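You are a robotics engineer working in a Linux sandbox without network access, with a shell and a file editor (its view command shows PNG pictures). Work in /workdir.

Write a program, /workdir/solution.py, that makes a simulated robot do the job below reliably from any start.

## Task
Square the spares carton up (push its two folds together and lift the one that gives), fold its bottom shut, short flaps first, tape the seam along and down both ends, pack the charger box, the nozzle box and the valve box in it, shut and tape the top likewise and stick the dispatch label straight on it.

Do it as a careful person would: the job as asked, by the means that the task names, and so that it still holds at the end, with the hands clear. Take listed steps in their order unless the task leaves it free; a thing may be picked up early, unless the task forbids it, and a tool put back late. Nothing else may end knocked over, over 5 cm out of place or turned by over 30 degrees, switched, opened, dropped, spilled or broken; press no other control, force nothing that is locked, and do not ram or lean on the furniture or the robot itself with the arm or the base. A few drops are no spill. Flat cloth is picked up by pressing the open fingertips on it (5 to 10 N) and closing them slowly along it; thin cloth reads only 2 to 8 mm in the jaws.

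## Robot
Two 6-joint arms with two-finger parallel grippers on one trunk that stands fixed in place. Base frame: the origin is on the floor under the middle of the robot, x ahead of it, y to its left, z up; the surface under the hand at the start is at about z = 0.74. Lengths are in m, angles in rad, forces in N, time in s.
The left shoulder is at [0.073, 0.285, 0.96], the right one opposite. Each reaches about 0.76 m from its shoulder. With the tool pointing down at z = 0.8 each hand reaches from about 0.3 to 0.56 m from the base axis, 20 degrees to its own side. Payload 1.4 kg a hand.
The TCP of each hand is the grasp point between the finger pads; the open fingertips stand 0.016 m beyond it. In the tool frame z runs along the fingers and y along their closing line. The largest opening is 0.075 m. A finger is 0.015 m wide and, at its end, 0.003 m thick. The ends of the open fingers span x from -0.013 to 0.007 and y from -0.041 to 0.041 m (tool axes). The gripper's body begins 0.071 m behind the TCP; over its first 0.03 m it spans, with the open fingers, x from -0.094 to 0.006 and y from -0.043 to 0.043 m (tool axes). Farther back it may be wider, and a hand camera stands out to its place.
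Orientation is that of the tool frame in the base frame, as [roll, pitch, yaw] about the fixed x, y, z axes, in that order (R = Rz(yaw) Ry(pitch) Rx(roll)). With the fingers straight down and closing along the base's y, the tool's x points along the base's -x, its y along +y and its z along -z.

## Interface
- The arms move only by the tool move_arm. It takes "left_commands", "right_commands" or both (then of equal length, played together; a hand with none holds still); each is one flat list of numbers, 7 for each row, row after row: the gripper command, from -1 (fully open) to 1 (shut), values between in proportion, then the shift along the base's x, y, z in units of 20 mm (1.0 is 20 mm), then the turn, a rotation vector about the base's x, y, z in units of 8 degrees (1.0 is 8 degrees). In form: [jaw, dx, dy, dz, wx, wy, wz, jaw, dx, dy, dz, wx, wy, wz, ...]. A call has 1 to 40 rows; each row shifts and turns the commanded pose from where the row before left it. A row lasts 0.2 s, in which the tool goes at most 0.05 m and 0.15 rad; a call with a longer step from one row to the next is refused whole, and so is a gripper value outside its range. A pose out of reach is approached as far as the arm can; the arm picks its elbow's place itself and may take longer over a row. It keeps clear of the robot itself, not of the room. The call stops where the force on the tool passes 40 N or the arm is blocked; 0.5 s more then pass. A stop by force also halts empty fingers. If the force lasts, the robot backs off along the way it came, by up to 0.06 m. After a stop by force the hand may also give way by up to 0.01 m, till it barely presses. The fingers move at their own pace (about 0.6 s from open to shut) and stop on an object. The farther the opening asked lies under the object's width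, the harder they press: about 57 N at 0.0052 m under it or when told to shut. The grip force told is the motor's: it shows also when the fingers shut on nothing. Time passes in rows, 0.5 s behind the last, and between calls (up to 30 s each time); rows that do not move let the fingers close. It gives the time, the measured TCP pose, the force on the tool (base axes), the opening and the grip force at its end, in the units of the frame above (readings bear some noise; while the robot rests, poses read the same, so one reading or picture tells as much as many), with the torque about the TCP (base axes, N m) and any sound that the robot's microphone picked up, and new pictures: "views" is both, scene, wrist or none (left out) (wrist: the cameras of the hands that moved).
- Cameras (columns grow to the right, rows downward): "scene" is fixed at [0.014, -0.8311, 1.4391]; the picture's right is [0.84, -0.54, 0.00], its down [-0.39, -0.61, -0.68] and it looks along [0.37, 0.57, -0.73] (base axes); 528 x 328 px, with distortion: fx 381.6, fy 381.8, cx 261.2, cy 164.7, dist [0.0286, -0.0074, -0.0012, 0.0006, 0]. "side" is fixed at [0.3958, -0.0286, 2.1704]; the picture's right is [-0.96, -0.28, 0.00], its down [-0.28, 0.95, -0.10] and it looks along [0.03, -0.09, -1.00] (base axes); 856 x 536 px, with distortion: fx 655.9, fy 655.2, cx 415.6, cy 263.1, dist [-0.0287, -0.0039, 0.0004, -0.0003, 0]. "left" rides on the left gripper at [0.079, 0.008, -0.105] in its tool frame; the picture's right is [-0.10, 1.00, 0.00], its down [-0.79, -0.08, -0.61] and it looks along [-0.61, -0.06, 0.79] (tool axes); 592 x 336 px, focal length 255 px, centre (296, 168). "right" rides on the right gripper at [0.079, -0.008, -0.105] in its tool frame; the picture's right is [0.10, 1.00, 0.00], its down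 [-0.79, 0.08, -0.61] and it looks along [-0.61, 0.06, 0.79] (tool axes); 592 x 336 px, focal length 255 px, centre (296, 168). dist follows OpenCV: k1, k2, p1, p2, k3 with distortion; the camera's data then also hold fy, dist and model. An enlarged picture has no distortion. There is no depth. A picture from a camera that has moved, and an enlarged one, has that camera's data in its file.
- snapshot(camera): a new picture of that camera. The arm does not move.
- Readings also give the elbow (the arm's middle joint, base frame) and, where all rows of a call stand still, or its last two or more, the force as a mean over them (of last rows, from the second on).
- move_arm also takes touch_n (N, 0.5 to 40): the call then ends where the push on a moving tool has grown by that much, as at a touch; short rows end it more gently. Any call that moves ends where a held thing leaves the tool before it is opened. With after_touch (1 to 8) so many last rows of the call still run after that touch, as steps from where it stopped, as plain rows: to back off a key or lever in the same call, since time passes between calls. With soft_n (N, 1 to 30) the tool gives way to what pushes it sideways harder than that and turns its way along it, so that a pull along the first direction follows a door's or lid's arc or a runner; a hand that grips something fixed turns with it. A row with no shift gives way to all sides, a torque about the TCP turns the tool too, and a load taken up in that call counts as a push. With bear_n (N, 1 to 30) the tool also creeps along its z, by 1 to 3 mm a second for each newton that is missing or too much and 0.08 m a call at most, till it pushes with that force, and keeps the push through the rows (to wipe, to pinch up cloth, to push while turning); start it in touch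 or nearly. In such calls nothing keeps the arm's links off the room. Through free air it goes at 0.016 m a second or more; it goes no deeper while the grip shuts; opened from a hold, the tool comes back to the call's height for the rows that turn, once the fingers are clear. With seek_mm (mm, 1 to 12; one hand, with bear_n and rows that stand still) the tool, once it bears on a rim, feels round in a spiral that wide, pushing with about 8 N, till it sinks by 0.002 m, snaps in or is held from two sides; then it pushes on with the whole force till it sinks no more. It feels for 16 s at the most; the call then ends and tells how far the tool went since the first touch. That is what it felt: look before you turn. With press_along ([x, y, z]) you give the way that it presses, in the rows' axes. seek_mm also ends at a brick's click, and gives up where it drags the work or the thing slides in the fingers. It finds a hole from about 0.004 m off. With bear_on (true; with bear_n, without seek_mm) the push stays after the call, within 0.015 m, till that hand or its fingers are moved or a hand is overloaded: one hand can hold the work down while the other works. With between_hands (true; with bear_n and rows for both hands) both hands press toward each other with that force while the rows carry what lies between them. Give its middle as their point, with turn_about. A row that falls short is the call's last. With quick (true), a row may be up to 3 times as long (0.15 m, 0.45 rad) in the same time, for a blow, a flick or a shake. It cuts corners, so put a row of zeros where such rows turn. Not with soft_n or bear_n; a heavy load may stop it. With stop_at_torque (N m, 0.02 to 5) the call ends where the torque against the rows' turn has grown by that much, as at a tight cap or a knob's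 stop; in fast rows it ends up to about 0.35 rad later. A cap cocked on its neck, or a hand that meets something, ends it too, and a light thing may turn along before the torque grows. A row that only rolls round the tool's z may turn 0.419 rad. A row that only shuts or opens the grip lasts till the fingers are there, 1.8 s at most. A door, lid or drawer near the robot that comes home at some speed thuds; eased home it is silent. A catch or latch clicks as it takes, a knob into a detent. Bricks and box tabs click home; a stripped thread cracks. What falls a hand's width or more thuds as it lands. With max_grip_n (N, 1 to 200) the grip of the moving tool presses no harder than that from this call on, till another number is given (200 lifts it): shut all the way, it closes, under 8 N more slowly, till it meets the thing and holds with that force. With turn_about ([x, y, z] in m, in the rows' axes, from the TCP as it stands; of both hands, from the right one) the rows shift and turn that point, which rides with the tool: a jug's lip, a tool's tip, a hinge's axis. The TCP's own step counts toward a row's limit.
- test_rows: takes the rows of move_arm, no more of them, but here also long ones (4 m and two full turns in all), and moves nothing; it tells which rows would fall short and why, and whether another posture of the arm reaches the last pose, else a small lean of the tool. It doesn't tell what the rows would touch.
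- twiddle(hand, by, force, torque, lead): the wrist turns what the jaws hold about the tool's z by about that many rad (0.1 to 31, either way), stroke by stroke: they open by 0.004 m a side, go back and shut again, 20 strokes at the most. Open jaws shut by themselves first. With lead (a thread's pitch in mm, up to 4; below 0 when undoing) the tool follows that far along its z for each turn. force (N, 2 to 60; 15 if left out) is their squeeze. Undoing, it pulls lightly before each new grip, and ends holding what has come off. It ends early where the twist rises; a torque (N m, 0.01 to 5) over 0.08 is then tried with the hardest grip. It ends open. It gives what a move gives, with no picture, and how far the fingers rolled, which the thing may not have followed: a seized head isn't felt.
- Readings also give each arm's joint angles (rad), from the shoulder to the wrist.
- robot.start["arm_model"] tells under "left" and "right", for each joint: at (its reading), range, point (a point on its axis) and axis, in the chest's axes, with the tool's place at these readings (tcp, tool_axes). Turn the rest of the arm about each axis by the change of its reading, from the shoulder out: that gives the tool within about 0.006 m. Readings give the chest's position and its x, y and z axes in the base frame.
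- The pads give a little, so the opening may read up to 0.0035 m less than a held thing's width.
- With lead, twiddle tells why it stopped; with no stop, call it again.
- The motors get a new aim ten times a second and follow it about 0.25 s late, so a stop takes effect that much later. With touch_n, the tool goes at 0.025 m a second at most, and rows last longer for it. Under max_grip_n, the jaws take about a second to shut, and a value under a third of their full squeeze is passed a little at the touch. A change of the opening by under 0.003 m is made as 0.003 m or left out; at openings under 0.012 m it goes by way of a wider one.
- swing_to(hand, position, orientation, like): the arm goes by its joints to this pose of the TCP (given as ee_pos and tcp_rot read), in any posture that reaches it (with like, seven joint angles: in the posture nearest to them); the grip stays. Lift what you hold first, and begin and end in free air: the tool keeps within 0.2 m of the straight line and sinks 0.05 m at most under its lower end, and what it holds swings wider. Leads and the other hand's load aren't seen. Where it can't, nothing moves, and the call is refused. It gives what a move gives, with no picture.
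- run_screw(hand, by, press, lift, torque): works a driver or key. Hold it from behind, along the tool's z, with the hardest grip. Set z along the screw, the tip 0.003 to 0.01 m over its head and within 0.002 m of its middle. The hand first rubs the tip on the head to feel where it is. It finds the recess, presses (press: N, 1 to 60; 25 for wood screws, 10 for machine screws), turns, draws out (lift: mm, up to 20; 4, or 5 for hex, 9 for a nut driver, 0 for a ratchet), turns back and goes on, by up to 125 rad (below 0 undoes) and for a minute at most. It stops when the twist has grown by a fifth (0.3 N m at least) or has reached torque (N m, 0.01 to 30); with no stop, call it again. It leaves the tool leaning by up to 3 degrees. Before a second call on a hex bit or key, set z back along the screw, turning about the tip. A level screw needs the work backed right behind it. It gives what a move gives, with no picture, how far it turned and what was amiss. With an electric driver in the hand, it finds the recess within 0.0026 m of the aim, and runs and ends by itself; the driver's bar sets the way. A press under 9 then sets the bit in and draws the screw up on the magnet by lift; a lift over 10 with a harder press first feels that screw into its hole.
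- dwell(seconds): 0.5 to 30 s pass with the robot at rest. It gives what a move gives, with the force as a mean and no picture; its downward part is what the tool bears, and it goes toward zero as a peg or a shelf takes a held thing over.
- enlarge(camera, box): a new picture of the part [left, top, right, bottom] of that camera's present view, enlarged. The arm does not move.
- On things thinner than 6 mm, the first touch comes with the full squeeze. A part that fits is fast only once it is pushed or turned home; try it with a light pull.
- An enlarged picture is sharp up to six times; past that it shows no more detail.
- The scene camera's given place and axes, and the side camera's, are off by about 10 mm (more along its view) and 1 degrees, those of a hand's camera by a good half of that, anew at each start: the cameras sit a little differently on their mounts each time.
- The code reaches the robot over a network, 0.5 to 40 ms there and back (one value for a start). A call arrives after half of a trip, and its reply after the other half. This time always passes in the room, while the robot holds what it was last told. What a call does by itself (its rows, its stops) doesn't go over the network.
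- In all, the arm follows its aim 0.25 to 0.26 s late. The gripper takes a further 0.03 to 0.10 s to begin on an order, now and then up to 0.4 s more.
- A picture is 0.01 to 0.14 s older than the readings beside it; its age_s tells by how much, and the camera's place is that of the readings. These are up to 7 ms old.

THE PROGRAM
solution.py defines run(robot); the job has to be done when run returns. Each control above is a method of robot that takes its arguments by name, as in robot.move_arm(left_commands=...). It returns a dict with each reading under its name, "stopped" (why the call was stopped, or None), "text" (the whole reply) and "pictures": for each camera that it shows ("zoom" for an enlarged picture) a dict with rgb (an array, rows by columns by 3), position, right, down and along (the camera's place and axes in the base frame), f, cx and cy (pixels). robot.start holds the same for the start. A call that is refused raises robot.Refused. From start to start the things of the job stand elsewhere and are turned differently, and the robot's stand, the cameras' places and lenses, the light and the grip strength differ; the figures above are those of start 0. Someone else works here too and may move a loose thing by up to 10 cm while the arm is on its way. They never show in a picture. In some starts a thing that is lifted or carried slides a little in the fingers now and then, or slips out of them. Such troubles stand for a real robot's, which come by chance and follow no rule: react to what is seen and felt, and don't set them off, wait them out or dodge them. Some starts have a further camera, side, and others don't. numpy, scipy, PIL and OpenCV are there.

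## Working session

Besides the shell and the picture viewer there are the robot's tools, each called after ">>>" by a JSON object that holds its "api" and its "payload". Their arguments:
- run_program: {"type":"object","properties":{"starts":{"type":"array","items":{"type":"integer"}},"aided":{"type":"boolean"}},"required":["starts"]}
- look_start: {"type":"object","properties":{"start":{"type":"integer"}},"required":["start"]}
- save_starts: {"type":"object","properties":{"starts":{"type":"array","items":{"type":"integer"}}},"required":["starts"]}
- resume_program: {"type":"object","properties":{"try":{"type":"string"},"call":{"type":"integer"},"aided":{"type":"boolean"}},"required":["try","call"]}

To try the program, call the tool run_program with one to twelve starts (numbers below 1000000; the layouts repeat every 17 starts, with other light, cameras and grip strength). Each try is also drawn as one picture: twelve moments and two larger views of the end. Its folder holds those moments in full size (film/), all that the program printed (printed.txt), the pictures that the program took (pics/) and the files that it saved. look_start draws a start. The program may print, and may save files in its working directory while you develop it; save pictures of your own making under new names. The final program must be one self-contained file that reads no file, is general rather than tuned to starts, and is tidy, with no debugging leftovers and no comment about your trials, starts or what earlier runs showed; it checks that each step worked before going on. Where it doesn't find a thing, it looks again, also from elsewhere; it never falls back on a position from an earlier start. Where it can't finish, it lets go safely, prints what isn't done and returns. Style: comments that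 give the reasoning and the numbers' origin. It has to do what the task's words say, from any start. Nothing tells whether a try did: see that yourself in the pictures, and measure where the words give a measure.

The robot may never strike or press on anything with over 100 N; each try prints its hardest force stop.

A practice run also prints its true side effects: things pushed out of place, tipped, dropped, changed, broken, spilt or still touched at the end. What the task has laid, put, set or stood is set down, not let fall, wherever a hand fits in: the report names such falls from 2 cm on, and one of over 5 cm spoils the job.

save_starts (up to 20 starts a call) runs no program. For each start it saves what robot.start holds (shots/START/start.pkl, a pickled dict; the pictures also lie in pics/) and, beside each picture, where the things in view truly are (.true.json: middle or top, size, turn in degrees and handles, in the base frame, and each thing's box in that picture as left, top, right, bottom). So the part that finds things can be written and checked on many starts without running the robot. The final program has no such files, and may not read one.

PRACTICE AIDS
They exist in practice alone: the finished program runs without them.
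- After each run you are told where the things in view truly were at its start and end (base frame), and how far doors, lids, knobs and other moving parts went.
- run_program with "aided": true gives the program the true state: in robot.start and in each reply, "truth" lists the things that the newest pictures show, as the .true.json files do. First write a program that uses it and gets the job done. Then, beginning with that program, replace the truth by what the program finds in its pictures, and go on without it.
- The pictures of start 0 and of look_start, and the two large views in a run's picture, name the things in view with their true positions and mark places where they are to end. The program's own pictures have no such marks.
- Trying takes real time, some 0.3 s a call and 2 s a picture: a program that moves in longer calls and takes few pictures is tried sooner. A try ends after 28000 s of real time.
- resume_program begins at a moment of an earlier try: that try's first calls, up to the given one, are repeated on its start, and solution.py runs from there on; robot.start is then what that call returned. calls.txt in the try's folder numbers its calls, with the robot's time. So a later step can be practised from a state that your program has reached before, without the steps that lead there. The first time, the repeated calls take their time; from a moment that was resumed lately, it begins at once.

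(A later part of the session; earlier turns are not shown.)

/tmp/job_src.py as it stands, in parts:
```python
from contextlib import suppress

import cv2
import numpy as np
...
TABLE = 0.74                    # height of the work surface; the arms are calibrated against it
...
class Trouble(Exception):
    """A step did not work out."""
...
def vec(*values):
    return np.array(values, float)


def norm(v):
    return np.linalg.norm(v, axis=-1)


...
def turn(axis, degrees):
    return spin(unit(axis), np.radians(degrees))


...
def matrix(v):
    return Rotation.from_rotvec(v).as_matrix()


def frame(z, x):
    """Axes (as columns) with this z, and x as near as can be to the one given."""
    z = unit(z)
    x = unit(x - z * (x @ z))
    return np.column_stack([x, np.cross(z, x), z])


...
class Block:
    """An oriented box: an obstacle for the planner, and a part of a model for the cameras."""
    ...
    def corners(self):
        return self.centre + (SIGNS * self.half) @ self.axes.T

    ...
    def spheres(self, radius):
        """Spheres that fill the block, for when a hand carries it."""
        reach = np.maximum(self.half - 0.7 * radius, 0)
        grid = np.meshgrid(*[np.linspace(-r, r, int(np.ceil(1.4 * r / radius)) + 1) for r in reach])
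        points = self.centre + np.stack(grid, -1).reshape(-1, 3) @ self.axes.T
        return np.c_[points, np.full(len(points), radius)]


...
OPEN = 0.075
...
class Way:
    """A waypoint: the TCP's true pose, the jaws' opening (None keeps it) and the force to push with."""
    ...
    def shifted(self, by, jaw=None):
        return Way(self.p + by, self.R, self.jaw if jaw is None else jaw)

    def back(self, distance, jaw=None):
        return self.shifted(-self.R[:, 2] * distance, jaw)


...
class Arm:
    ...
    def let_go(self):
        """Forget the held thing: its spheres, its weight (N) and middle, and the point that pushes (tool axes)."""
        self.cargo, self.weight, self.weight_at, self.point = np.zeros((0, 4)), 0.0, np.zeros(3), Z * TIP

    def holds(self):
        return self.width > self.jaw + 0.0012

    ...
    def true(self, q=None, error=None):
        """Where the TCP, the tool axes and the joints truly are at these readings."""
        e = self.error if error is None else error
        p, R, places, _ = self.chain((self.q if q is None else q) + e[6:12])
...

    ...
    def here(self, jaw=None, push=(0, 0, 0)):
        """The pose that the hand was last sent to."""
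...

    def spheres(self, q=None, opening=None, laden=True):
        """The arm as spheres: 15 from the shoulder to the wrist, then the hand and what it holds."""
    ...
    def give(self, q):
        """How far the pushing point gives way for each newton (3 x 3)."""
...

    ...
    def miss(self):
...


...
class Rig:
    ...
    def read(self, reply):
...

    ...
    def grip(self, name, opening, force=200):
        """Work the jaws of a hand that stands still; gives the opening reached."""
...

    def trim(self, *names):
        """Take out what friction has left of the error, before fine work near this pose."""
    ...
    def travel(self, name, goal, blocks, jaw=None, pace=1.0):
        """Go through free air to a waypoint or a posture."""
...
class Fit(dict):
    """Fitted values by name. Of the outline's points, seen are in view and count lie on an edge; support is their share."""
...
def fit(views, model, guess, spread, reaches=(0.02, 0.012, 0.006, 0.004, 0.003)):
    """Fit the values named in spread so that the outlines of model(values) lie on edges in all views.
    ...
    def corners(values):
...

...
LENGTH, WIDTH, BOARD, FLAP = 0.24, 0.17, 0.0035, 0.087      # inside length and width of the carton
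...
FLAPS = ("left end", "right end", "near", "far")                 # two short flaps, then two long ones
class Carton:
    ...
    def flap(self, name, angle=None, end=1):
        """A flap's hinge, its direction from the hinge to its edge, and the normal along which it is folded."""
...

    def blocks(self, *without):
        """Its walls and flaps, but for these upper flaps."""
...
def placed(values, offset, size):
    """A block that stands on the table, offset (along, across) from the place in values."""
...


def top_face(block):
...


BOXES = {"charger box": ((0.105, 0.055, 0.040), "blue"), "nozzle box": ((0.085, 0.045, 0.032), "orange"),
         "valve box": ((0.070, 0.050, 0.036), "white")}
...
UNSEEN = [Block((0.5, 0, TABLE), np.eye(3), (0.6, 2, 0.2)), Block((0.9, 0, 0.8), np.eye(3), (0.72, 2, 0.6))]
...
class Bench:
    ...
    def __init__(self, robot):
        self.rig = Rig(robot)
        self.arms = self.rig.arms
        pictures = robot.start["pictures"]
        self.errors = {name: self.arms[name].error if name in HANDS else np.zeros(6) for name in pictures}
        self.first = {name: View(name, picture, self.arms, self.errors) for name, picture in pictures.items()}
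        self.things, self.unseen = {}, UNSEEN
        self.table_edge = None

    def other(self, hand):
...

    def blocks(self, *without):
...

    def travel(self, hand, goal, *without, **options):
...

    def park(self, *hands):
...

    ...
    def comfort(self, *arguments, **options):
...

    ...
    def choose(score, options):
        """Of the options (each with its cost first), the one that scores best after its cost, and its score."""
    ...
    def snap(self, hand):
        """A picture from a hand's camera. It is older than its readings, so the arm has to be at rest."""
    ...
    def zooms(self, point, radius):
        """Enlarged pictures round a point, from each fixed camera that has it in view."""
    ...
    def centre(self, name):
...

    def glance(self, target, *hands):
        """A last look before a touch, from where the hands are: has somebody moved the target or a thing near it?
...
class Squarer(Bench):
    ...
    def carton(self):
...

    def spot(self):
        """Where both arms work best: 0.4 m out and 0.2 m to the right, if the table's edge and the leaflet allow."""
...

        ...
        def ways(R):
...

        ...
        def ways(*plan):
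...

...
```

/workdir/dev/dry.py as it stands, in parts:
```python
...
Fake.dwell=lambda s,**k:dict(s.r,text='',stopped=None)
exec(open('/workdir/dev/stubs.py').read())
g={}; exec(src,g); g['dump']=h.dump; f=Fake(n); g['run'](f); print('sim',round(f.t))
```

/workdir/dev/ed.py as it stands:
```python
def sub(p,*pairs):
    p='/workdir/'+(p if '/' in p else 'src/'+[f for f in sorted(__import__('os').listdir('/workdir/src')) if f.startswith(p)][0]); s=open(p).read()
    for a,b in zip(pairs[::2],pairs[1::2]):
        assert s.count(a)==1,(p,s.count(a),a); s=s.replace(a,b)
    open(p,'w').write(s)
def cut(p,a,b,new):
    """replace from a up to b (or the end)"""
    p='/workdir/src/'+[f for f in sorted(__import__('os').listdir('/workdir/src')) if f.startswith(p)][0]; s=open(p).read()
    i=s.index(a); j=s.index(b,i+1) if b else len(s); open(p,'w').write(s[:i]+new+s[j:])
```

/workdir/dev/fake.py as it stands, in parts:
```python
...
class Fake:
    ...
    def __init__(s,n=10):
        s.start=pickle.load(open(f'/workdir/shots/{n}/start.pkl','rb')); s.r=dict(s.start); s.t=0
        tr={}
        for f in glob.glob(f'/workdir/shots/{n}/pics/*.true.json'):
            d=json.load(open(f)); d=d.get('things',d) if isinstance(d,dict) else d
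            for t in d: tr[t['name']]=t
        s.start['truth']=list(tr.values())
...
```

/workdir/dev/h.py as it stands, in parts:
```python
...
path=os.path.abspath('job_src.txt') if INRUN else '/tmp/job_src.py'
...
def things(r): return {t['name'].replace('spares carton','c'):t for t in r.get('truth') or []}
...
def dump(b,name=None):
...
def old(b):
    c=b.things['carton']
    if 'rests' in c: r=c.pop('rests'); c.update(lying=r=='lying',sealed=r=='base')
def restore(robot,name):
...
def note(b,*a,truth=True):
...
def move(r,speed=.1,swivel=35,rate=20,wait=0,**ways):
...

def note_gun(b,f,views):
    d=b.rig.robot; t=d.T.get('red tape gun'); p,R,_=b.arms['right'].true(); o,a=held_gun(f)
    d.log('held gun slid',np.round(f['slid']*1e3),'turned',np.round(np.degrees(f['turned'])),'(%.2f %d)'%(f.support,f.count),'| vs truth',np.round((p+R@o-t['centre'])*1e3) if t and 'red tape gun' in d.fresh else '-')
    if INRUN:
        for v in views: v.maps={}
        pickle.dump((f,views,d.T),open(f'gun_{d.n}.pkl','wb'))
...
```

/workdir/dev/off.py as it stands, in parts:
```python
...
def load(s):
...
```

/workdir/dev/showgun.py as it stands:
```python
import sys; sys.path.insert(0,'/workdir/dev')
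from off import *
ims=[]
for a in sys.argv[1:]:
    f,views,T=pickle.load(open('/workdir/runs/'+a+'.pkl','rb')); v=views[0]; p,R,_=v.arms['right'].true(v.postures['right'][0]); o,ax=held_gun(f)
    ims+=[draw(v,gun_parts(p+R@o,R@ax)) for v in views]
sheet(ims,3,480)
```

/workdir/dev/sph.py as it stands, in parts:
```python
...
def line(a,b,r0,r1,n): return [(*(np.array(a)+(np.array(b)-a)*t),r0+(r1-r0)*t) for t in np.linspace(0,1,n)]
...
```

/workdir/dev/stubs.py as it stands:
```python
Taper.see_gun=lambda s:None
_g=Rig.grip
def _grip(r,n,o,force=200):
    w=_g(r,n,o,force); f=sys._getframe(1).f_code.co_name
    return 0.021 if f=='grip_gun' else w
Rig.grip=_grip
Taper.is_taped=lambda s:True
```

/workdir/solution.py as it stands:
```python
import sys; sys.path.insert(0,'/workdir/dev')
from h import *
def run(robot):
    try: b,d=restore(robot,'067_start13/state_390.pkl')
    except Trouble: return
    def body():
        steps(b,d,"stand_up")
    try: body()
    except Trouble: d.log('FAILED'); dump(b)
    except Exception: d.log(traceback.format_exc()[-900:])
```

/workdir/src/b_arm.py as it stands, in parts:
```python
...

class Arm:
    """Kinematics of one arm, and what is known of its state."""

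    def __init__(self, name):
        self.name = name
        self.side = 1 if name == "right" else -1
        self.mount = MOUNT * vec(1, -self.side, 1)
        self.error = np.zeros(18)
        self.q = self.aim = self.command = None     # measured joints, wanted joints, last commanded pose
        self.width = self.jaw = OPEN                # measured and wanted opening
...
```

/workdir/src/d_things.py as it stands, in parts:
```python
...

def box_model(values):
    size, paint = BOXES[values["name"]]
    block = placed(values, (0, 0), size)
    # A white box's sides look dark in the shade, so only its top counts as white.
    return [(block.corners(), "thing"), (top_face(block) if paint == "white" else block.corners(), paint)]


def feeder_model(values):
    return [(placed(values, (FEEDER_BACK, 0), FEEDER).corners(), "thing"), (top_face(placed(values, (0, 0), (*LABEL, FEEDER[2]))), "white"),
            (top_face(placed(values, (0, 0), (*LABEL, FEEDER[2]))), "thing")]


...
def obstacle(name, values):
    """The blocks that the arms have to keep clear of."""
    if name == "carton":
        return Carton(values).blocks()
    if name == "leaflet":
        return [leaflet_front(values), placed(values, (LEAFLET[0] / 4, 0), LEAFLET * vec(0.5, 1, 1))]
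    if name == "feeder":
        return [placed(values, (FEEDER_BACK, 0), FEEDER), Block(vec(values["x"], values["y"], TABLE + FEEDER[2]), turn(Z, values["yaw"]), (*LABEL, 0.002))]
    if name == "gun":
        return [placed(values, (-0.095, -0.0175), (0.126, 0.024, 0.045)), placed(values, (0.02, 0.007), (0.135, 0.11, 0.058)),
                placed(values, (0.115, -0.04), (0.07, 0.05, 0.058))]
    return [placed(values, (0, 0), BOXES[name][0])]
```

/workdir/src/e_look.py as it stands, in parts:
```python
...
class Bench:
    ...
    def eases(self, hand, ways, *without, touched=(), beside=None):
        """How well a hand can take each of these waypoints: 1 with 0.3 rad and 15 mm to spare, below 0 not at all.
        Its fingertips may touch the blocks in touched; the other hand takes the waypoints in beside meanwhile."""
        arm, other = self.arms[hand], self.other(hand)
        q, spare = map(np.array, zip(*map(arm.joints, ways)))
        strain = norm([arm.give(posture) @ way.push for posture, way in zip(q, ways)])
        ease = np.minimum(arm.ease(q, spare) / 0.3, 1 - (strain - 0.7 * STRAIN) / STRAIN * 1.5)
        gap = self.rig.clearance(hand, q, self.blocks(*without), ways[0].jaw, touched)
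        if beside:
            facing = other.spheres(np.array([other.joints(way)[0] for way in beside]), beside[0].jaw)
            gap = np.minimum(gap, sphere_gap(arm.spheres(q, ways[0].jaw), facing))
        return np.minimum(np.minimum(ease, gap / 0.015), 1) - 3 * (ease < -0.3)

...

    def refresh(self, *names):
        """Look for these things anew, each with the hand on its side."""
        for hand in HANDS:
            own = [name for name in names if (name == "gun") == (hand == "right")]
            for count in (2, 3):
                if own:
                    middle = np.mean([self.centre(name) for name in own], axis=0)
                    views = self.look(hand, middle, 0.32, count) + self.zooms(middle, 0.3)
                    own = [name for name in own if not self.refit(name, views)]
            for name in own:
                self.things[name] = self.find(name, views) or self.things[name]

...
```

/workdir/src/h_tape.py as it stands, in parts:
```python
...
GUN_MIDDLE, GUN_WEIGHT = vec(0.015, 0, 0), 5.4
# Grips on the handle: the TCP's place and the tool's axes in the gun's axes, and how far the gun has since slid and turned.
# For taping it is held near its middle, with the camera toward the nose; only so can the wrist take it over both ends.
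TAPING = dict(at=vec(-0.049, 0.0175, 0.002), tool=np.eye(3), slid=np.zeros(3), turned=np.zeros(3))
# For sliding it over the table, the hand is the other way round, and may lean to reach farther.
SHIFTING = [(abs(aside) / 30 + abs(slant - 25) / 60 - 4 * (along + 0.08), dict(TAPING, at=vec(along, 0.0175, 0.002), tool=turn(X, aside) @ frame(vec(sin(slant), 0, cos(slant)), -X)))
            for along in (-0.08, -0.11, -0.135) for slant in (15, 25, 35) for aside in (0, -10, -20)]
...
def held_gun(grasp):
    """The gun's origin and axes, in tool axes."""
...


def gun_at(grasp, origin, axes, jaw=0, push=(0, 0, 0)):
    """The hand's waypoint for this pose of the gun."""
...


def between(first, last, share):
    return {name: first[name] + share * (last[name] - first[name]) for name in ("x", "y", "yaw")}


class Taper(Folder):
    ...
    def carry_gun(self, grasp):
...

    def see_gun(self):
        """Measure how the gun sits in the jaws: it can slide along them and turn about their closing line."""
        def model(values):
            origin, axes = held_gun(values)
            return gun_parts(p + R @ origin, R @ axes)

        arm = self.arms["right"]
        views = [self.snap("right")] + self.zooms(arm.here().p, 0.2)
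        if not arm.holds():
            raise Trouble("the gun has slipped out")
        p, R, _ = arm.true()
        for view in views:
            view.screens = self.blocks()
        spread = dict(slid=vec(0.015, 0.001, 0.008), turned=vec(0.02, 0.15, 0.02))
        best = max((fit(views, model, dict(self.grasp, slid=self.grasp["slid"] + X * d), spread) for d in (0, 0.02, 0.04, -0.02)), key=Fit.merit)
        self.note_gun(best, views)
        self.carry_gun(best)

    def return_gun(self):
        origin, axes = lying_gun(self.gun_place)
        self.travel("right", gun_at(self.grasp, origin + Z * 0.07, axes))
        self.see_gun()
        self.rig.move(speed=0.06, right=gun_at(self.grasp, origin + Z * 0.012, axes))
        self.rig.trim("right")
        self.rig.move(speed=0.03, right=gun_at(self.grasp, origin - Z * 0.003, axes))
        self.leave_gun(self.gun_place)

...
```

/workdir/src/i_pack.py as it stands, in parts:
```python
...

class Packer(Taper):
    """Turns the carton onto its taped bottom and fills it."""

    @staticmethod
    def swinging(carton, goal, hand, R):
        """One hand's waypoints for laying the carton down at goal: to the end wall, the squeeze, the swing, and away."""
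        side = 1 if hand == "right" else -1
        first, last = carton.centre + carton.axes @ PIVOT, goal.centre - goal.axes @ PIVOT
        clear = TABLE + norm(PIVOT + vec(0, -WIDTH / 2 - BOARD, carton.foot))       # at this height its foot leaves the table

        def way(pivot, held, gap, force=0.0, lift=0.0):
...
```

```bash
cd /workdir; python - <<'E'
import sys; sys.path.insert(0,'dev')
from ed import *
import re
for f in ('src/h_tape.py','dev/h.py','dev/showgun.py'):
    s=open(f).read().replace('held_gun(','held(').replace('gun_at(','holding('); open(f,'w').write(s)
cut('h','def held(','def between','')
sub('h','''# Grips on the handle: the TCP's place and the tool's axes in the gun's axes, and how far the gun has since slid and turned.
# For taping it is held near its middle, with the camera toward the nose; only so can the wrist take it over both ends.
TAPING = dict(at=vec(-0.049, 0.0175, 0.002), tool=np.eye(3), slid=np.zeros(3), turned=np.zeros(3))
''','''# For taping the gun is held near its middle, with the camera toward the nose; only so can the wrist take it over both ends.
TAPING = new_grasp(vec(-0.049, 0.0175, 0.002), np.eye(3))
''','dict(TAPING, at=vec(along, 0.0175, 0.002), tool=turn(X, aside)','new_grasp(vec(along, 0.0175, 0.002), turn(X, aside)')
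cut('h','    def see_gun','    def return_gun','''    def see_gun(self):
        self.carry_gun(self.see_held("right", self.grasp, gun_parts))

''')
sub('b','''class Arm:
''','''def new_grasp(at, tool):
    """A grasp: the TCP's place and the tool's axes in the held thing's axes, and how far that has since slid and turned."""
    return dict(at=at, tool=tool, slid=np.zeros(3), turned=np.zeros(3))


def held(grasp):
    """The held thing's origin and axes, in tool axes."""
    axes = matrix(grasp["turned"]) @ grasp["tool"].T
    return grasp["slid"] - axes @ grasp["at"], axes


def holding(grasp, origin, axes, jaw=0, push=(0, 0, 0)):
    """The hand's waypoint for this pose of the held thing."""
    held_origin, held_axes = held(grasp)
    R = axes @ held_axes.T
    return Way(origin - R @ held_origin, R, jaw, push)


class Arm:
''')
sub('e','''    def refresh(self''','''    def see_held(self, hand, grasp, parts):
        """Measure how a thing sits in the jaws: it can slide along them and turn about their closing line. Gives the grasp as it is."""
        def model(values):
            origin, axes = held(values)
            return parts(p + R @ origin, R @ axes)

        arm = self.arms[hand]
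        views = [self.snap(hand)] + self.zooms(arm.here().p, 0.2)
        if not arm.holds():
            raise Trouble(f"the {hand} hand has lost its hold")
        p, R, _ = arm.true()
        for view in views:
            view.screens = self.blocks()
        spread = dict(slid=vec(0.015, 0.001, 0.008), turned=vec(0.02, 0.15, 0.02))
        best = max((fit(views, model, dict(grasp, slid=grasp["slid"] + X * d), spread) for d in (0, 0.02, 0.04, -0.02)), key=Fit.merit)
        self.note_gun(best, views, hand)
        return best if best.support > 0.35 else grasp

    def refresh(self''')
cut('d','def box_model','def feeder_model','''def box_parts(name, centre, axes):
    size, paint = BOXES[name]
    block = Block(centre, axes, size)
    # A white box's sides look dark in the shade, so only its top counts as white.
    return [(top_face(block) if paint == "white" else block.corners(), paint)]


def box_block(values):
    return placed(values, (0, 0), BOXES[values["name"]][0])


def box_model(values):
    block = box_block(values)
    return [(block.corners(), "thing")] + box_parts(values["name"], block.centre, block.axes)


''')
sub('d','return [placed(values, (0, 0), BOXES[name][0])]','return [box_block(values)]')
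s=open('dev/h.py').read()
s=s.replace('''def note_gun(b,f,views):
    d=b.rig.robot; t=d.T.get('red tape gun'); p,R,_=b.arms['right'].true(); o,a=held(f)''','''def note_gun(b,f,views,hand):
    d=b.rig.robot; p,R,_=b.arms[hand].true(); o,a=held(f); n=min([n for n in ('red tape gun',*BOXES) if n in d.T],key=lambda n:norm(d.T[n]['centre']-p),default=None); t=d.T.get(n)''').replace("if t and 'red tape gun' in d.fresh","if t and n in d.fresh").replace("'held gun slid'","'held slid'")
open('dev/h.py','w').write(s)
s=open('dev/stubs.py').read().replace('Taper.see_gun=lambda s:None','Bench.see_held=lambda s,h,g,p:g').replace("return 0.021 if f=='grip_gun' else w","return 0.021 if f=='grip_gun' else sys._getframe(1).f_locals['width'] if f=='take_box' else w"); open('dev/stubs.py','w').write(s)
sub('i','''

class Packer''','''FLOOR = TABLE + 2 * BOARD
BOX_GRIP = 12                   # N: ample for 0.3 kg, and no danger to a light box
# Each box's place across the carton and what it stands on. All go into the right part, to leave room for creasing the left flap.
SLOTS = {"valve box": (0.038, FLOOR), "charger box": (-0.036, FLOOR), "nozzle box": (-0.026, FLOOR + 0.040)}


def box_grasp(name, slant, facing, twist=0):
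    """Across the box's width, 6 mm under its top, the fingers slanted along its length."""
    return new_grasp(Z * (BOXES[name][0][2] / 2 - 0.006), turn(Z, twist) @ turn(Y, -slant) @ frame(-Z, -facing * X))


def picking(grasp, values):
    block = box_block(values)
    way = holding(grasp, block.centre, block.axes, min(2 * block.half[1] + 0.024, OPEN))
    return [way.back(0.05).shifted(Z * 0.02), way.back(0.025), way]


class Packer''')
open('src/i_pack.py','a').write('''
    def entering(self, name, grasp, along, slant, facing, tilt, twist):
        """Waypoints from above the flaps down to the box's place. The hand is wider than a box, so it tilts toward the middle;
        the box then lands on an edge."""
        carton, (across, support), (origin, axes) = self.carton, SLOTS[name], held(grasp)
        upright = turn(carton.w, -slant) @ frame(-Z, -facing * carton.u)
        R = turn(Z, twist) @ turn(carton.u, tilt * np.sign(across)) @ upright
        length, _, height = np.abs(carton.axes.T @ R @ axes) @ BOXES[name][0] / 2
        middle = vec(*carton.centre[:2], support + height) + carton.u * min(along, LENGTH / 2 - 0.011 - length)
        way = Way(middle + carton.w * across - R @ origin, R, BOXES[name][0][1] + 0.009)
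        above = Way(vec(*middle[:2] - 0.015 * carton.u[:2], carton.top[2] + FLAP + height + 0.03) - upright @ origin, upright, way.jaw)
        return [above] + [way.shifted(Z * h) for h in (0.13, 0.07, 0.02, 0)]

    def entries(self, name):
        """The ways of taking this box into the carton: (ease, hand, and the arguments of entering)."""
        found, walls = [], self.carton.blocks()
        for hand, slants, facings in (("right", range(8, 41, 8), (1, -1)), ("left", (32, 40, 48, 56), (1,))):
            for slant in slants:
                for facing in facings:
                    grasp = box_grasp(name, slant, facing)
                    options = [(tilt / 60 + abs(twist) / 60 + (0.06 - along) * 3, along, slant, facing, tilt, twist)
                               for along in (0.015, 0.03, 0.045, 0.06) for tilt in (4, 10, 16) for twist in (-8, 0, 8)]
                    entry, ease = self.choose(lambda *o: self.comfort(hand, self.entering(name, grasp, *o), "carton", name, touched=walls), options)
                    found.append((ease, hand, entry))
        best = max(ease for ease, _, _ in found)
        return [entry for entry in found if entry[0] >= min(0.4, best)]

    def plan_box(self, values, entries):
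        """The hand, grasp and entry that suit a box at this place best, and how well it can be picked up so."""
        options = [((1 - ease) / 3 + abs(off) / 40, hand, box_grasp(values["name"], entry[1] + off, entry[2], twist), entry)
                   for ease, hand, entry in entries for off in (-16, -8, 0, 8) for twist in (0, 180)]
        return self.choose(lambda hand, grasp, _: self.comfort(hand, picking(grasp, values), values["name"]), options)

    def plan_relay(self, name, entries):
        """The left hand's grasp, and a free place at which it can set the box down so that it can be packed from there."""
        def ease(grasp, values):
            return self.comfort("left", picking(grasp, values), name)

        def score(goal):
            rim = box_block(goal).spheres(0.015)[:, :3]
            room = min(self.room(rim, name) / 0.04, (rim[:, 0].min() - self.table_edge) / 0.04, 1)
            if room < 0.7:
                return room - 2
            best = max(min(first_ease, ease(grasp, goal)) for first_ease, grasp in grasps)
            return min(best, self.plan_box(goal, entries)[1]) if best > 0.3 else best - 1

        first = self.things[name]
        grasps = [box_grasp(name, slant, 1, twist) for slant in range(-24, 49, 12) for twist in (0, 180)]
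        grasps = sorted([(ease(grasp, first), grasp) for grasp in grasps], key=lambda pair: -pair[0])[:5]
        goals = [(np.hypot(x - 0.42, y - 0.05) + abs(yaw + 40) / 300, dict(name=name, x=x, y=y, yaw=yaw + flip))
                 for x in np.arange(0.3, 0.56, 0.04) for y in np.arange(-0.03, 0.3, 0.04) for yaw in (-70, -40, -10, 20) for flip in (0, 180)]
        (goal,), goal_ease = self.choose(score, goals)
        return max(grasps, key=lambda pair: min(pair[0], ease(pair[1], goal)))[1], goal, goal_ease

    def take_box(self, hand, name, grasp):
        arm, (_, width, _) = self.arms[hand], BOXES[name][0]
        self.park(self.other(hand).name)
        self.travel(hand, picking(grasp, self.things[name])[0])
        self.glance(name, hand)
        _, near, way = picking(grasp, self.things[name])
        self.rig.move(speed=0.06, **{hand: near})
        self.rig.trim(hand)
        self.rig.move(speed=0.05, **{hand: way})
        self.note("take", arm.miss())
        if abs(self.rig.grip(hand, 0, BOX_GRIP) - width) > 0.007:
            raise Trouble(f"the {name} was missed")
        arm.cargo, arm.weight, arm.weight_at = Block(*held(grasp), BOXES[name][0]).spheres(0.018), 1.5, held(grasp)[0]
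        self.taken = name, self.things.pop(name), grasp
        self.rig.move(speed=0.06, **{hand: arm.here().shifted(Z * 0.06)})

    def see_box(self, hand):
        name, _, grasp = self.taken
        return self.see_held(hand, grasp, lambda centre, axes: box_parts(name, centre, axes))

    def set_down(self, hand, ways):
        """Lower a box along these waypoints, let go of it once it bears, and leave by the same way."""
        arm, shut = self.arms[hand], [Way(way.p, way.R) for way in ways]
        self.rig.move(speed=0.07, **{hand: shut[:-1]})
        self.rig.trim(hand)
        self.rig.move(speed=0.04, **{hand: Way(shut[-1].p, shut[-1].R, None, -Z * (arm.weight + 0.5))}, wait=0.2)
        self.note("down", arm.miss())
        if arm.miss()[2] > 0.018:
            raise Trouble("something is in the box's way")
        arm.let_go()
        self.rig.move(**{hand: shut[-1]})
        self.rig.grip(hand, ways[-1].jaw)
        self.rig.move(speed=0.08, **{hand: ways[-2::-1]})

    def put_box(self, hand, values):
        """Set the held box down on the table."""
        self.travel(hand, Way(*(lambda way: (way.p + Z * 0.06, way.R))(picking(self.taken[2], values)[-1])))
        way = picking(self.see_box(hand), values)[-1]
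        self.set_down(hand, [way.shifted(Z * h) for h in (0.06, 0.015, 0)])
        self.things[values["name"]] = values

    def pack_box(self, name):
        """Put a box into the carton; if no grasp serves at both ends, the left hand first moves it to a better place."""
        self.refresh(name)
        entries = self.entries(name)
        (hand, grasp, entry), ease = self.plan_box(self.things[name], entries)
        self.note("box", name, hand, np.array(entry), ease, [(round(e[0], 1), e[1][0], *e[2][1:3]) for e in entries], truth=False)
        if ease < 0.3:
            grasp, goal, ease = self.plan_relay(name, entries)
            self.note("relay", goal["x"], goal["y"], goal["yaw"], ease, truth=False)
            self.take_box("left", name, grasp)
            self.put_box("left", goal)
            self.refresh(name)
            (hand, grasp, entry), ease = self.plan_box(self.things[name], entries)
            self.note("box", hand, np.array(entry), ease, truth=False)
        self.take_box(hand, name, grasp)
        above = self.entering(name, grasp, *entry)[0]
        self.travel(hand, Way(above.p, above.R))
        self.glance("carton", hand)
        self.set_down(hand, self.entering(name, self.see_box(hand), *entry))
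''')
E
cat > /tmp/p.py <<'E'
import sys; sys.path.insert(0,'/workdir/dev')
from fake import *
f=Fake(13); b,d=restore(f,'068_start13/state_410.pkl')
T=pickle.load(open('/workdir/dev/truths.pkl','rb'))
for k,t in T.items():
    t={x['name']:x for x in t} if isinstance(t,list) else t
    for n,tn,dy in [('feeder','dispatch label',90),('leaflet','carton leaflet',90)]+[(n,n,90*(n=='valve box')) for n in BOXES]:
        b.things[n]=dict(name=n,x=t[tn]['centre'][0],y=t[tn]['centre'][1],yaw=t[tn]['yaw']+dy) if tn in t else dict(x=.85,y=-.25,yaw=0)
    b.table_edge=.15 if k in(7,8) else .22; x,y=b.spot()
    b.things['carton'].update(x=x,y=y,yaw=-62,**dict.fromkeys(FLAPS,0.)); o=[]; t0=time.time()
    for n in SLOTS:
        E=b.entries(n)
        if k==0: print([(round(e[0],1),e[1][0],*e[2]) for e in E])
        (h,g,e),ease=b.plan_box(b.things[n],E); s='%s %s %.1f'%(h[0],e[1:3],ease)
        if ease<.3:
            g,goal,ease=b.plan_relay(n,E); (h,g,e),_=b.plan_box(goal,E); s+=' RELAY(%.2f %.2f %d) %.1f %s'%(goal['x'],goal['y'],goal['yaw'],ease,h[0])
        o.append(s); b.things.pop(n)
    print(k,' | '.join(o),'%.0fs'%(time.time()-t0))
E
python /tmp/p.py
```

```text
[(0.4, 'r', 0.03, 8, 1, 10, 0), (0.5, 'r', 0.015, 8, -1, 10, 0), (0.6, 'r', 0.045, 16, 1, 10, 0), (0.6, 'r', 0.03, 16, -1, 16, 0), (0.6, 'r', 0.045, 24, 1, 10, 0), (0.8, 'r', 0.045, 24, -1, 10, 8), (0.8, 'r', 0.06, 32, 1, 16, 0), (0.9, 'r', 0.06, 32, -1, 10, 8), (0.9, 'r', 0.06, 40, 1, 16, 0), (0.6, 'r', 0.06, 40, -1, 16, 8)]
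[(0.5, 'r', 0.015, 8, -1, 10, 0), (0.5, 'r', 0.045, 16, 1, 10, 0), (0.5, 'r', 0.03, 16, -1, 10, 0), (0.7, 'r', 0.06, 24, 1, 10, 0), (0.7, 'r', 0.045, 24, -1, 16, 0), (0.7, 'r', 0.06, 32, 1, 10, 0), (0.9, 'r', 0.06, 32, -1, 10, -8), (0.8, 'r', 0.06, 40, 1, 16, 0)]
[(0.5, 'r', 0.03, 8, 1, 4, 0), (0.6, 'r', 0.015, 8, -1, 4, 0), (0.7, 'r', 0.045, 16, 1, 4, 0), (0.6, 'r', 0.045, 16, -1, 4, 0), (0.7, 'r', 0.045, 24, 1, 4, 0), (0.9, 'r', 0.06, 24, -1, 10, 0), (0.9, 'r', 0.06, 32, 1, 10, 0), (1.0, 'r', 0.06, 32, -1, 4, -8), (1.0, 'r', 0.06, 40, 1, 10, 0), (0.6, 'l', 0.06, 56, 1, 4, 0)]
0 r [24, 1] 1.0 | r [32, -1] -0.1 RELAY(0.38 0.05 140) 0.6 r | r [40, 1] 1.0 14s
1 r [40, 1] -0.1 RELAY(0.38 0.17 20) 1.0 r | r [16, 1] 1.0 | l [56, 1] 0.6 22s
10 r [40, 1] 1.0 | r [32, -1] -7.5 RELAY(0.34 0.05 -40) 1.0 r | r [40, 1] 1.0 4s
12 r [24, 1] 0.0 RELAY(0.46 0.05 140) -1.0 r | r [16, 1] 1.0 | l [56, 1] 1.0 9s
13 r [32, 1] 1.0 | r [40, 1] -5.1 RELAY(0.46 0.05 -10) 1.0 r | r [16, 1] 1.0 5s
14 r [32, -1] -9.1 RELAY(0.38 0.01 140) 1.0 r | r [40, 1] 1.0 | r [40, 1] 1.0 4s
16 r [24, 1] 0.3 | r [32, -1] -7.4 RELAY(0.42 0.05 140) -1.0 r | l [56, 1] 1.0 9s
3 r [40, -1] -6.4 RELAY(0.46 0.01 -40) -1.3 r | r [32, -1] -4.7 RELAY(0.30 0.13 140) 1.0 r | r [40, 1] 1.0 8s
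5 r [40, 1] -8.2 RELAY(0.38 0.05 140) 1.0 r | r [40, 1] 1.0 | l [56, 1] 0.3 RELAY(0.30 0.13 110) 1.0 r 10s
7 r [40, 1] -5.2 RELAY(0.50 -0.03 170) 0.8 r | r [8, 1] -1.8 RELAY(0.30 0.21 -40) -1.3 r | l [56, 1] 1.0 14s
8 r [32, -1] -0.4 RELAY(0.46 -0.03 140) 0.6 r | r [40, 1] -4.5 RELAY(0.38 0.21 200) 0.2 r | r [8, 1] 0.8 35s
9 r [32, -1] -4.3 RELAY(0.34 0.01 -40) 1.0 r | r [16, 1] -4.1 RELAY(0.34 0.05 140) 1.0 r | r [40, 1] 0.6 5s
```

```bash
cd /workdir; ls shots | tr '\n' ' '; python - <<'E'
import sys; sys.path.insert(0,'dev')
from ed import *
sub('e','''        strain = norm([arm.give(posture) @ way.push for posture, way in zip(q, ways)])
        ease = np.minimum(arm.ease(q, spare) / 0.3, 1 - (strain - 0.7 * STRAIN) / STRAIN * 1.5)
''','''        strain = vec(*[norm(arm.give(posture) @ way.push) if way.push.any() else 0 for posture, way in zip(q, ways)])
        ease = np.minimum(arm.ease(q, spare) / 0.3, 1 - (strain - 0.7 * STRAIN) / STRAIN * 1.5)
        if ease.max() < -0.3:
            return ease - 3
''')
import pickle,glob,json
T=pickle.load(open('dev/truths.pkl','rb')); T={k:({x['name']:x for x in t} if isinstance(t,list) else t) for k,t in T.items()}
for n in range(17):
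    tr=T.setdefault(n,{})
    for f in glob.glob(f'shots/{n}/pics/*.true.json'):
        d=json.load(open(f)); d=d.get('things',d) if isinstance(d,dict) else d
        for t in d: tr.setdefault(t['name'],t)
    miss=[x for x in('charger box','nozzle box','valve box','dispatch label','carton leaflet','red tape gun') if x not in tr]
    if miss: print(n,miss,end='; ')
pickle.dump(T,open('dev/truths17.pkl','wb'))
for f in glob.glob('dev/cache/*.pkl'):
    th,e,edge,_=pickle.load(open(f,'rb')) if 0 else (0,0,0,0)
E
grep -h "edge" runs/*/log.txt | sed 's/.*edge/edge/' | sort | uniq | head; grep -l edge runs/*/log.txt | head -20 | tr '\n' ' '
```

```text
0 1 10 100 1000 1001 101 102 103 11 12 123456 13 14 15 16 17 18 19 2 20 29 3 4 46 5 500000 5002 5003 6 654321 7 77777 8 9 900001 999999 2 ['carton leaflet', 'red tape gun']; 4 ['carton leaflet', 'red tape gun']; 5 ['carton leaflet']; 6 ['carton leaflet', 'red tape gun']; 9 ['carton leaflet']; 11 ['carton leaflet', 'red tape gun']; 12 ['carton leaflet']; 13 ['carton leaflet']; 15 ['carton leaflet', 'red tape gun']; 16 ['carton leaflet']; edge 0.222
edge 0.250
edge 0.254
edge 0.314
edge roller s 109 w -2 z 29 lean 62 push lead 0.1 w 0.5 z -6.3 left z 8.0
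edge roller s 116 w 6 z 10 lean 69 push lead 0.4 w 0.2 z -2.6 left z 7.0
runs/034_start10/log.txt runs/036_start10/log.txt runs/041_start0/log.txt runs/041_start10/log.txt runs/041_start12/log.txt runs/041_start9/log.txt runs/043_start13/log.txt 
```

```bash
cd /workdir; python - <<'E'
import sys; sys.path.insert(0,'dev')
from ed import *
cut('i','# Each box','def picking','''# The boxes' places across the carton: two side by side, and the third on top of the wider one.
# All go into the right part, to leave room for creasing the left flap.
SLOTS = (-0.036, 0.038, -0.026)


def box_grasp(name, slant, facing, twist=0, aside=0):
    """Across the box's width, 6 mm under its top, the fingers slanted along its length."""
    return new_grasp(Z * (BOXES[name][0][2] / 2 - 0.006), turn(Z, twist) @ turn(X, aside) @ turn(Y, -slant) @ frame(-Z, -facing * X))


''')
sub('i','''        carton, (across, support), (origin, axes) = self.carton, SLOTS[name], held(grasp)
''','''        carton, across, (origin, axes) = self.carton, SLOTS[len(self.packed)], held(grasp)
        support = FLOOR + (BOXES[self.packed[0]][0][2] if len(self.packed) == 2 else 0)
''','two side by side, and the third on top of the wider one','two side by side, and the third on top of the first')
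cut('i','    def plan_box','    def take_box','''    def plan_box(self, values, entries):
        """The hand, grasp and entry that suit a box at this place best, and how well it can be picked up so."""
        def ease(hand, slant, facing, twist, aside, _):
            return self.comfort(hand, picking(box_grasp(name, slant, facing, twist, aside), values), name)

        name, options = values["name"], {}
        for entry_ease, hand, entry in sorted(entries, reverse=True):
            for off in (0, -8, 8, -16):
                for twist in (0, 180):
                    for aside in (0, -12, 12):
                        key, cost = (hand, entry[1] + off, entry[2], twist, aside), (1 - entry_ease) / 3 + abs(off) / 40 + abs(aside) / 40
                        options[key] = min(options.get(key, (9,)), (cost, *key, entry))
        (hand, slant, facing, twist, _, entry), best = self.choose(ease, options.values())
        return (hand, box_grasp(name, slant, facing, twist, _), entry), best

    def plan_relay(self, name, entries):
        """The left hand's grasp, and a free place at which it can set the box down so that it can be packed from there."""
        def ease(grasp, values):
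            return self.comfort("left", picking(grasp, values), name)

        def score(goal):
            rim = box_block(goal).spheres(0.015)[:, :3]
            room = min(self.room(rim, name) / 0.035, (rim[:, 0].min() - self.table_edge) / 0.035)
            if room < 0.8:
                return room - 9
            best = max(min(first_ease, ease(grasp, dict(goal, yaw=goal["yaw"] + flip))) for first_ease, grasp in grasps for flip in (0, 180))
            return min(best, self.plan_box(goal, entries)[1], 0.7) / 0.7 if best > 0.3 else best - 9

        first = self.things[name]
        grasps = [(abs(aside) / 40, box_grasp(name, slant, 1, twist, aside)) for slant in range(-24, 49, 12) for twist in (0, 180) for aside in (0, -12, 12)]
        grasps = sorted([(ease(grasp, first) - cost, grasp) for cost, grasp in grasps], key=lambda pair: -pair[0])[:6]
        goals = [(np.hypot(x - 0.38, y - 0.02) + abs(yaw + 20) / 500, dict(name=name, x=x, y=y, yaw=yaw))
                 for x in np.arange(0.22, 0.6, 0.035) for y in np.arange(-0.1, 0.25, 0.035) for yaw in range(-100, 80, 30)]
        (goal,), goal_ease = self.choose(score, goals)
        _, grasp, goal = max(((min(first_ease, ease(grasp, turned)), grasp, turned) for first_ease, grasp in grasps
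                              for turned in (goal, dict(goal, yaw=goal["yaw"] + 180))), key=lambda option: option[0])
        return grasp, goal, goal_ease

''')
E
cat > /tmp/p.py <<'E'
import sys; sys.path.insert(0,'/workdir/dev')
from fake import *
f=Fake(13); b,d=restore(f,'068_start13/state_410.pkl')
T=pickle.load(open('/workdir/dev/truths17.pkl','rb'))
for k,t in sorted(T.items()):
    for n,tn,dy in [('feeder','dispatch label',90),('leaflet','carton leaflet',90)]+[(n,n,90*(n=='valve box')) for n in BOXES]:
        b.things[n]=dict(name=n,x=t[tn]['centre'][0],y=t[tn]['centre'][1],yaw=t[tn]['yaw']+dy) if tn in t else dict(x=.85,y=-.25,yaw=0)
    b.table_edge=np.clip(min(b.things[n]['x'] for n in BOXES)-.09,.15,.32); x,y=b.spot()
    b.things['carton'].update(x=x,y=float(sys.argv[1]),yaw=-62,**dict.fromkeys(FLAPS,0.)); o=[]; t0=time.time(); b.packed=[]
    for n in BOXES:
        E=b.entries(n)
        (h,g,e),ease=b.plan_box(b.things[n],E); s='%s%d %.1f'%(h[0],e[1],ease)
        if ease<.3:
            g,goal,ease=b.plan_relay(n,E); (h,g,e),_=b.plan_box(goal,E); s='RELAY(%.2f %.2f %d) %.1f %s'%(goal['x'],goal['y'],goal['yaw'],ease,h[0])
        o.append(s); b.things.pop(n); b.packed.append(n)
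    print(k,' | '.join(o),'%.0fs'%(time.time()-t0),flush=True)
E
(timeout 570 python /tmp/p.py -0.2 > /tmp/a.txt & timeout 570 python /tmp/p.py -0.24 > /tmp/b.txt; wait); paste -d'\n' /tmp/a.txt /tmp/b.txt
```

```text
0 r24 0.9 | r32 0.9 | r24 1.0 3s
0 r16 1.0 | r32 0.9 | r40 1.0 2s
1 r16 1.0 | r16 1.0 | r40 0.9 3s
1 r32 1.0 | r16 1.0 | r40 0.9 2s
2 r40 1.0 | r8 1.0 | r40 1.0 3s
2 r40 1.0 | r24 1.0 | r40 1.0 2s
3 RELAY(0.40 0.18 170) 1.0 r | r40 1.0 | RELAY(0.40 0.04 170) 1.0 r 3s
3 RELAY(0.40 -0.03 170) 1.0 r | r40 1.0 | RELAY(0.40 0.01 170) 1.0 r 2s
4 r40 1.0 | RELAY(0.40 0.01 -10) 1.0 r | RELAY(0.40 0.01 170) 1.0 r 3s
4 r40 1.0 | RELAY(0.40 0.01 -10) 1.0 r | RELAY(0.40 0.01 170) 1.0 r 2s
5 r40 1.0 | RELAY(0.33 0.04 170) 0.9 r | l56 1.0 4s
5 r40 1.0 | RELAY(0.36 0.01 170) 0.9 r | RELAY(0.40 0.01 170) 1.0 r 3s
6 r40 1.0 | RELAY(0.33 0.01 140) -8.3 r | l56 1.0 6s
6 r40 1.0 | RELAY(0.33 0.01 140) -8.3 r | RELAY(0.40 0.01 170) 1.0 r 6s
7 RELAY(0.29 -0.03 -40) -8.3 r | RELAY(0.50 -0.03 -10) 1.0 r | l56 1.0 6s
7 RELAY(0.47 -0.03 -10) -8.2 r | RELAY(0.50 -0.03 -10) 1.0 r | RELAY(0.50 -0.03 170) 1.0 r 7s
8 RELAY(0.29 -0.03 230) 1.0 r | r8 0.8 | r24 0.6 5s
8 RELAY(0.29 -0.03 50) 1.0 r | r8 0.8 | r24 0.6 6s
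9 r24 0.8 | RELAY(0.40 0.01 170) 1.0 r | RELAY(0.40 0.01 -10) 1.0 r 3s
9 r16 1.0 | r32 0.5 | RELAY(0.40 0.01 -10) 1.0 r 3s
10 RELAY(0.40 0.01 -40) 1.0 r | r40 1.0 | r40 1.0 3s
10 RELAY(0.40 0.01 -40) 1.0 r | r40 1.0 | r40 1.0 3s
11 r32 1.0 | RELAY(0.40 0.04 170) 1.0 r | r40 1.0 3s
11 r40 1.0 | RELAY(0.40 0.01 170) 1.0 r | r40 1.0 3s
12 r16 1.0 | RELAY(0.36 0.01 170) 1.0 r | r24 0.5 3s
12 r16 1.0 | RELAY(0.36 0.01 170) 1.0 r | r40 1.0 3s
13 RELAY(0.47 0.01 -10) 1.0 r | r16 1.0 | r40 1.0 3s
13 RELAY(0.40 -0.03 -10) 1.0 r | r16 1.0 | r40 1.0 2s
14 r40 1.0 | r40 1.0 | l56 1.0 3s
14 r40 1.0 | r40 1.0 | RELAY(0.40 0.01 170) 1.0 r 2s
15 r16 1.0 | RELAY(0.40 0.01 170) 1.0 r | l56 1.0 3s
15 r40 1.0 | RELAY(0.40 0.01 170) 1.0 r | r40 0.9 2s
16 RELAY(0.43 0.04 170) -8.3 r | RELAY(0.40 0.01 -10) 1.0 r | r24 0.8 5s
16 RELAY(0.43 0.04 170) -8.3 r | RELAY(0.40 0.01 -10) 1.0 r | r40 1.0 5s
```

```bash
cd /workdir; python - <<'E'
import sys; sys.path.insert(0,'dev')
from ed import *
cut('i','def box_grasp','class Packer','''def box_grasp(name, slant, facing):
    """Across the box's width, 6 mm under its top, the fingers slanted along its length."""
    return new_grasp(Z * (BOXES[name][0][2] / 2 - 0.006), turn(Y, -slant) @ frame(-Z, -facing * X))


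def picking(values, grasp, twist, aside):
    """Waypoints down to a box on the table, from either end (twist). If the hand leans aside, the box tilts to fit the jaws."""
    block = box_block(values)
    axes = block.axes @ turn(Z, twist)
    way = Way(holding(grasp, block.centre, axes).p, axes @ turn(X, aside) @ grasp["tool"], min(2 * block.half[1] + 0.024, OPEN))
    return [way.back(0.05).shifted(Z * 0.02), way.back(0.025), way]


''')
cut('i','    def plan_box','    def see_box','''    def plan_box(self, values, entries):
        """The hand, the pick (grasp, twist, aside) and the entry that suit a box at this place best, and how well they do."""
        name, options = values["name"], {}
        for entry_ease, hand, entry in entries:
            for off, twist, aside in product((0, -8, 8, -16), (0, 180), (0, -12, 12)):
                key, cost = (hand, entry[1] + off, entry[2], twist, aside), (1 - entry_ease) / 3 + abs(off) / 40 + abs(aside) / 40
                if cost < options.get(key, (9,))[0]:
                    options[key] = cost, hand, (box_grasp(name, *key[1:3]), twist, aside), entry
        return self.choose(lambda hand, pick, _: self.comfort(hand, picking(values, *pick), name), options.values())

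    def plan_relay(self, name, entries):
        """The left hand's pick, a free place from which the box can be packed, and the twist to set it down with."""
        def putting(goal):
            return self.choose(lambda pick, twist: self.comfort("left", picking(goal, pick[0], twist, 0), name),
                               [(1 - merit, pick, twist) for merit, pick in picks for twist in (0, 180)])

        def score(goal):
            rim = box_block(goal).spheres(0.015)[:, :3]
            room = min(self.room(rim, name), rim[:, 0].min() - self.table_edge) / 0.028
            if room < 1 or putting(goal)[1] < 0.3:
                return min(room, 1) - 9
            return min(self.plan_box(goal, entries)[1] / 0.7, 1)

        picks = [(box_grasp(name, slant, 1), twist, aside) for slant, twist, aside in product(range(-24, 61, 12), (0, 180), range(-24, 25, 12))]
        picks = [(self.comfort("left", picking(self.things[name], *pick), name) - abs(pick[2]) / 60, pick) for pick in picks]
        picks = sorted(picks, key=lambda pair: -pair[0])[:8]
        goals = [(np.hypot(x - 0.38, y - 0.02) + abs(yaw + 20) / 500, dict(name=name, x=x, y=y, yaw=yaw))
                 for x, y, yaw in product(np.arange(0.22, 0.6, 0.035), np.arange(-0.1, 0.25, 0.035), range(-100, 80, 30))]
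        (goal,), ease = self.choose(score, goals)
        (pick, twist), _ = putting(goal)
        return pick, goal, twist, min(ease, self.comfort("left", picking(self.things[name], *pick), name))

    def take_box(self, hand, name, pick):
        arm, (_, width, _), grasp = self.arms[hand], BOXES[name][0], pick[0]
        self.park(self.other(hand).name)
        self.travel(hand, picking(self.things[name], *pick)[0])
        self.glance(name, hand)
        _, near, way = picking(self.things[name], *pick)
        self.rig.move(speed=0.06, **{hand: near})
        self.rig.trim(hand)
        self.rig.move(speed=0.05, **{hand: way})
        self.note("take", arm.miss())
        if abs(self.rig.grip(hand, 0, BOX_GRIP) - width) > 0.008:
            raise Trouble(f"the {name} was missed")
        arm.cargo, arm.weight, arm.weight_at = Block(*held(grasp), BOXES[name][0]).spheres(0.018), 1.5, held(grasp)[0]
        self.taken = name, self.things.pop(name), pick
        self.rig.move(speed=0.06, **{hand: arm.here().shifted(Z * 0.06)})

''')
sub('i','name, _, grasp = self.taken','name, _, (grasp, _, _) = self.taken')
cut('i','    def put_box',None,'''    def put_box(self, hand, values, twist, aside=0):
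        """Set the held box down on the table."""
        way = picking(values, self.taken[2][0], twist, aside)[-1]
        self.travel(hand, way.shifted(Z * 0.06, 0))
        way = picking(values, self.see_box(hand), twist, aside)[-1]
        self.set_down(hand, [way.shifted(Z * h) for h in (0.06, 0.015, 0)])
        self.things[values["name"]] = values

    def pack_box(self, name):
        """Put a box into the carton; if no grasp serves at both ends, the left hand first moves it to a better place."""
        self.refresh(name)
        entries = self.entries(name)
        (hand, pick, entry), ease = self.plan_box(self.things[name], entries)
        self.note("box", name, hand, np.array(entry), pick[1:], ease, truth=False)
        if ease < 0.3:
            pick, goal, twist, ease = self.plan_relay(name, entries)
            self.note("relay", goal["x"], goal["y"], goal["yaw"], pick[1:], ease, truth=False)
            self.take_box("left", name, pick)
            self.put_box("left", goal, twist)
            self.refresh(name)
            (hand, pick, entry), ease = self.plan_box(self.things[name], entries)
            self.note("box", hand, np.array(entry), pick[1:], ease, truth=False)
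        self.take_box(hand, name, pick)
        self.travel(hand, self.entering(name, pick[0], *entry)[0], jaw=0)
        self.glance("carton", hand)
        self.set_down(hand, self.entering(name, self.see_box(hand), *entry))
        self.packed.append(name)
''')
sub('a','from contextlib import suppress\n','from contextlib import suppress\nfrom itertools import product\n')
sub('e','self.things, self.unseen = {}, UNSEEN','self.things, self.unseen, self.packed = {}, UNSEEN, []')
sub('dev/h.py',"    c=b.things['carton']\n","    c=b.things['carton']; b.__dict__.setdefault('packed',[])\n")
E
sed -i "s/g,goal,ease=b.plan_relay(n,E)/pk,goal,tw,ease=b.plan_relay(n,E)/; s/'RELAY(%.2f %.2f %d) %.1f %s'%(/'RELAY %d(%.2f %.2f %d) %.1f %s'%(pk[2],/; s/^for k,t in sorted(T.items()):/for k,t in [(int(k),T[int(k)]) for k in sys.argv[2:]]:/" /tmp/p.py; python /tmp/p.py -0.2 6 7 16 8; python - <<'E'
import pickle
T=pickle.load(open('/workdir/dev/truths17.pkl','rb'))
for k in (6,7,16): print([(n[:3],*[round(v,2) for v in t['centre'][:2]],t['yaw']) for n,t in T[k].items() if 'box' in n or 'label' in n])
E
```

```text
6 r40 1.0 | RELAY 12(0.40 0.04 -10) 0.0 r | l56 1.0 3s
7 RELAY 24(0.29 0.22 -40) 0.1 r | RELAY 0(0.50 -0.03 -10) 1.0 r | l56 1.0 5s
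16 RELAY -12(0.40 0.01 -10) 0.5 r | RELAY 0(0.40 0.01 -10) 1.0 r | r24 0.8 3s
8 RELAY 0(0.26 0.01 -70) 0.8 r | r8 0.8 | r24 0.6 7s
[('cha', 0.36, 0.08, 63.0), ('noz', 0.48, -0.01, 44.0), ('val', 0.47, 0.17, 58.0), ('dis', 0.58, -0.03, -90.0), ('lab', 0.61, -0.03, -90.0)]
[('cha', 0.2, 0.17, -97.0), ('noz', 0.42, 0.23, -19.0), ('val', 0.56, 0.16, 74.0), ('dis', 0.36, 0.08, -92.0), ('lab', 0.39, 0.08, -92.0)]
[('cha', 0.69, 0.21, 179.0), ('noz', 0.48, 0.3, 49.0), ('val', 0.43, 0.12, -2.0), ('dis', 0.63, 0.09, -82.0), ('lab', 0.66, 0.09, -82.0)]
```

```bash
cd /workdir; dev/R 068_start13/state_410 'for n in BOXES: steps(b,d,lambda: b.pack_box(n)); b.snap("right")'; python dev/dry.py 2>&1 | cut -c1-170 | tail -20
```

```text
[412 0s] box charger box right [ 0.06 40.    1.   16.    0.  ] (180, 12) -4.676 |  |
[412 0s] relay 0.465 0.005 -10 (180, 0) 1 |  |
[417 0s] take [0. 0. 0.] |  |
[423 0s] down [0. 0. 0.] |  | l miss[0 0 0] felt[ 0  0 -2]
[428 0s] box right [ 0.045 24.     1.    10.     0.   ] (0, 0) 0.881 |  |
[433 0s] take [0. 0. 0.] |  |
[439 0s] down [0. 0. 0.] |  | r miss[0 0 0] felt[ 0  0 -2]
[442 0s] DONE 
[442 0s] cpu 3
[444 0s] box nozzle box right [ 0.03 16.    1.   10.    0.  ] (0, 0) 1.0 |  |
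[449 0s] take [0. 0. 0.] |  |
[455 0s] down [0. 0. 0.] |  | r miss[0 0 0] felt[ 0  0 -2]
[458 0s] DONE 
[458 0s] cpu 5
[460 0s] box valve box right [ 0.06 40.    1.   10.    0.  ] (180, 0) 1.0 |  |
[465 0s] take [0. 0. 0.] |  |
[471 0s] down [0. 0. 0.] |  | r miss[0 0 0] felt[ 0  0 -2]
[474 0s] DONE 
[474 0s] cpu 7
sim 155
```

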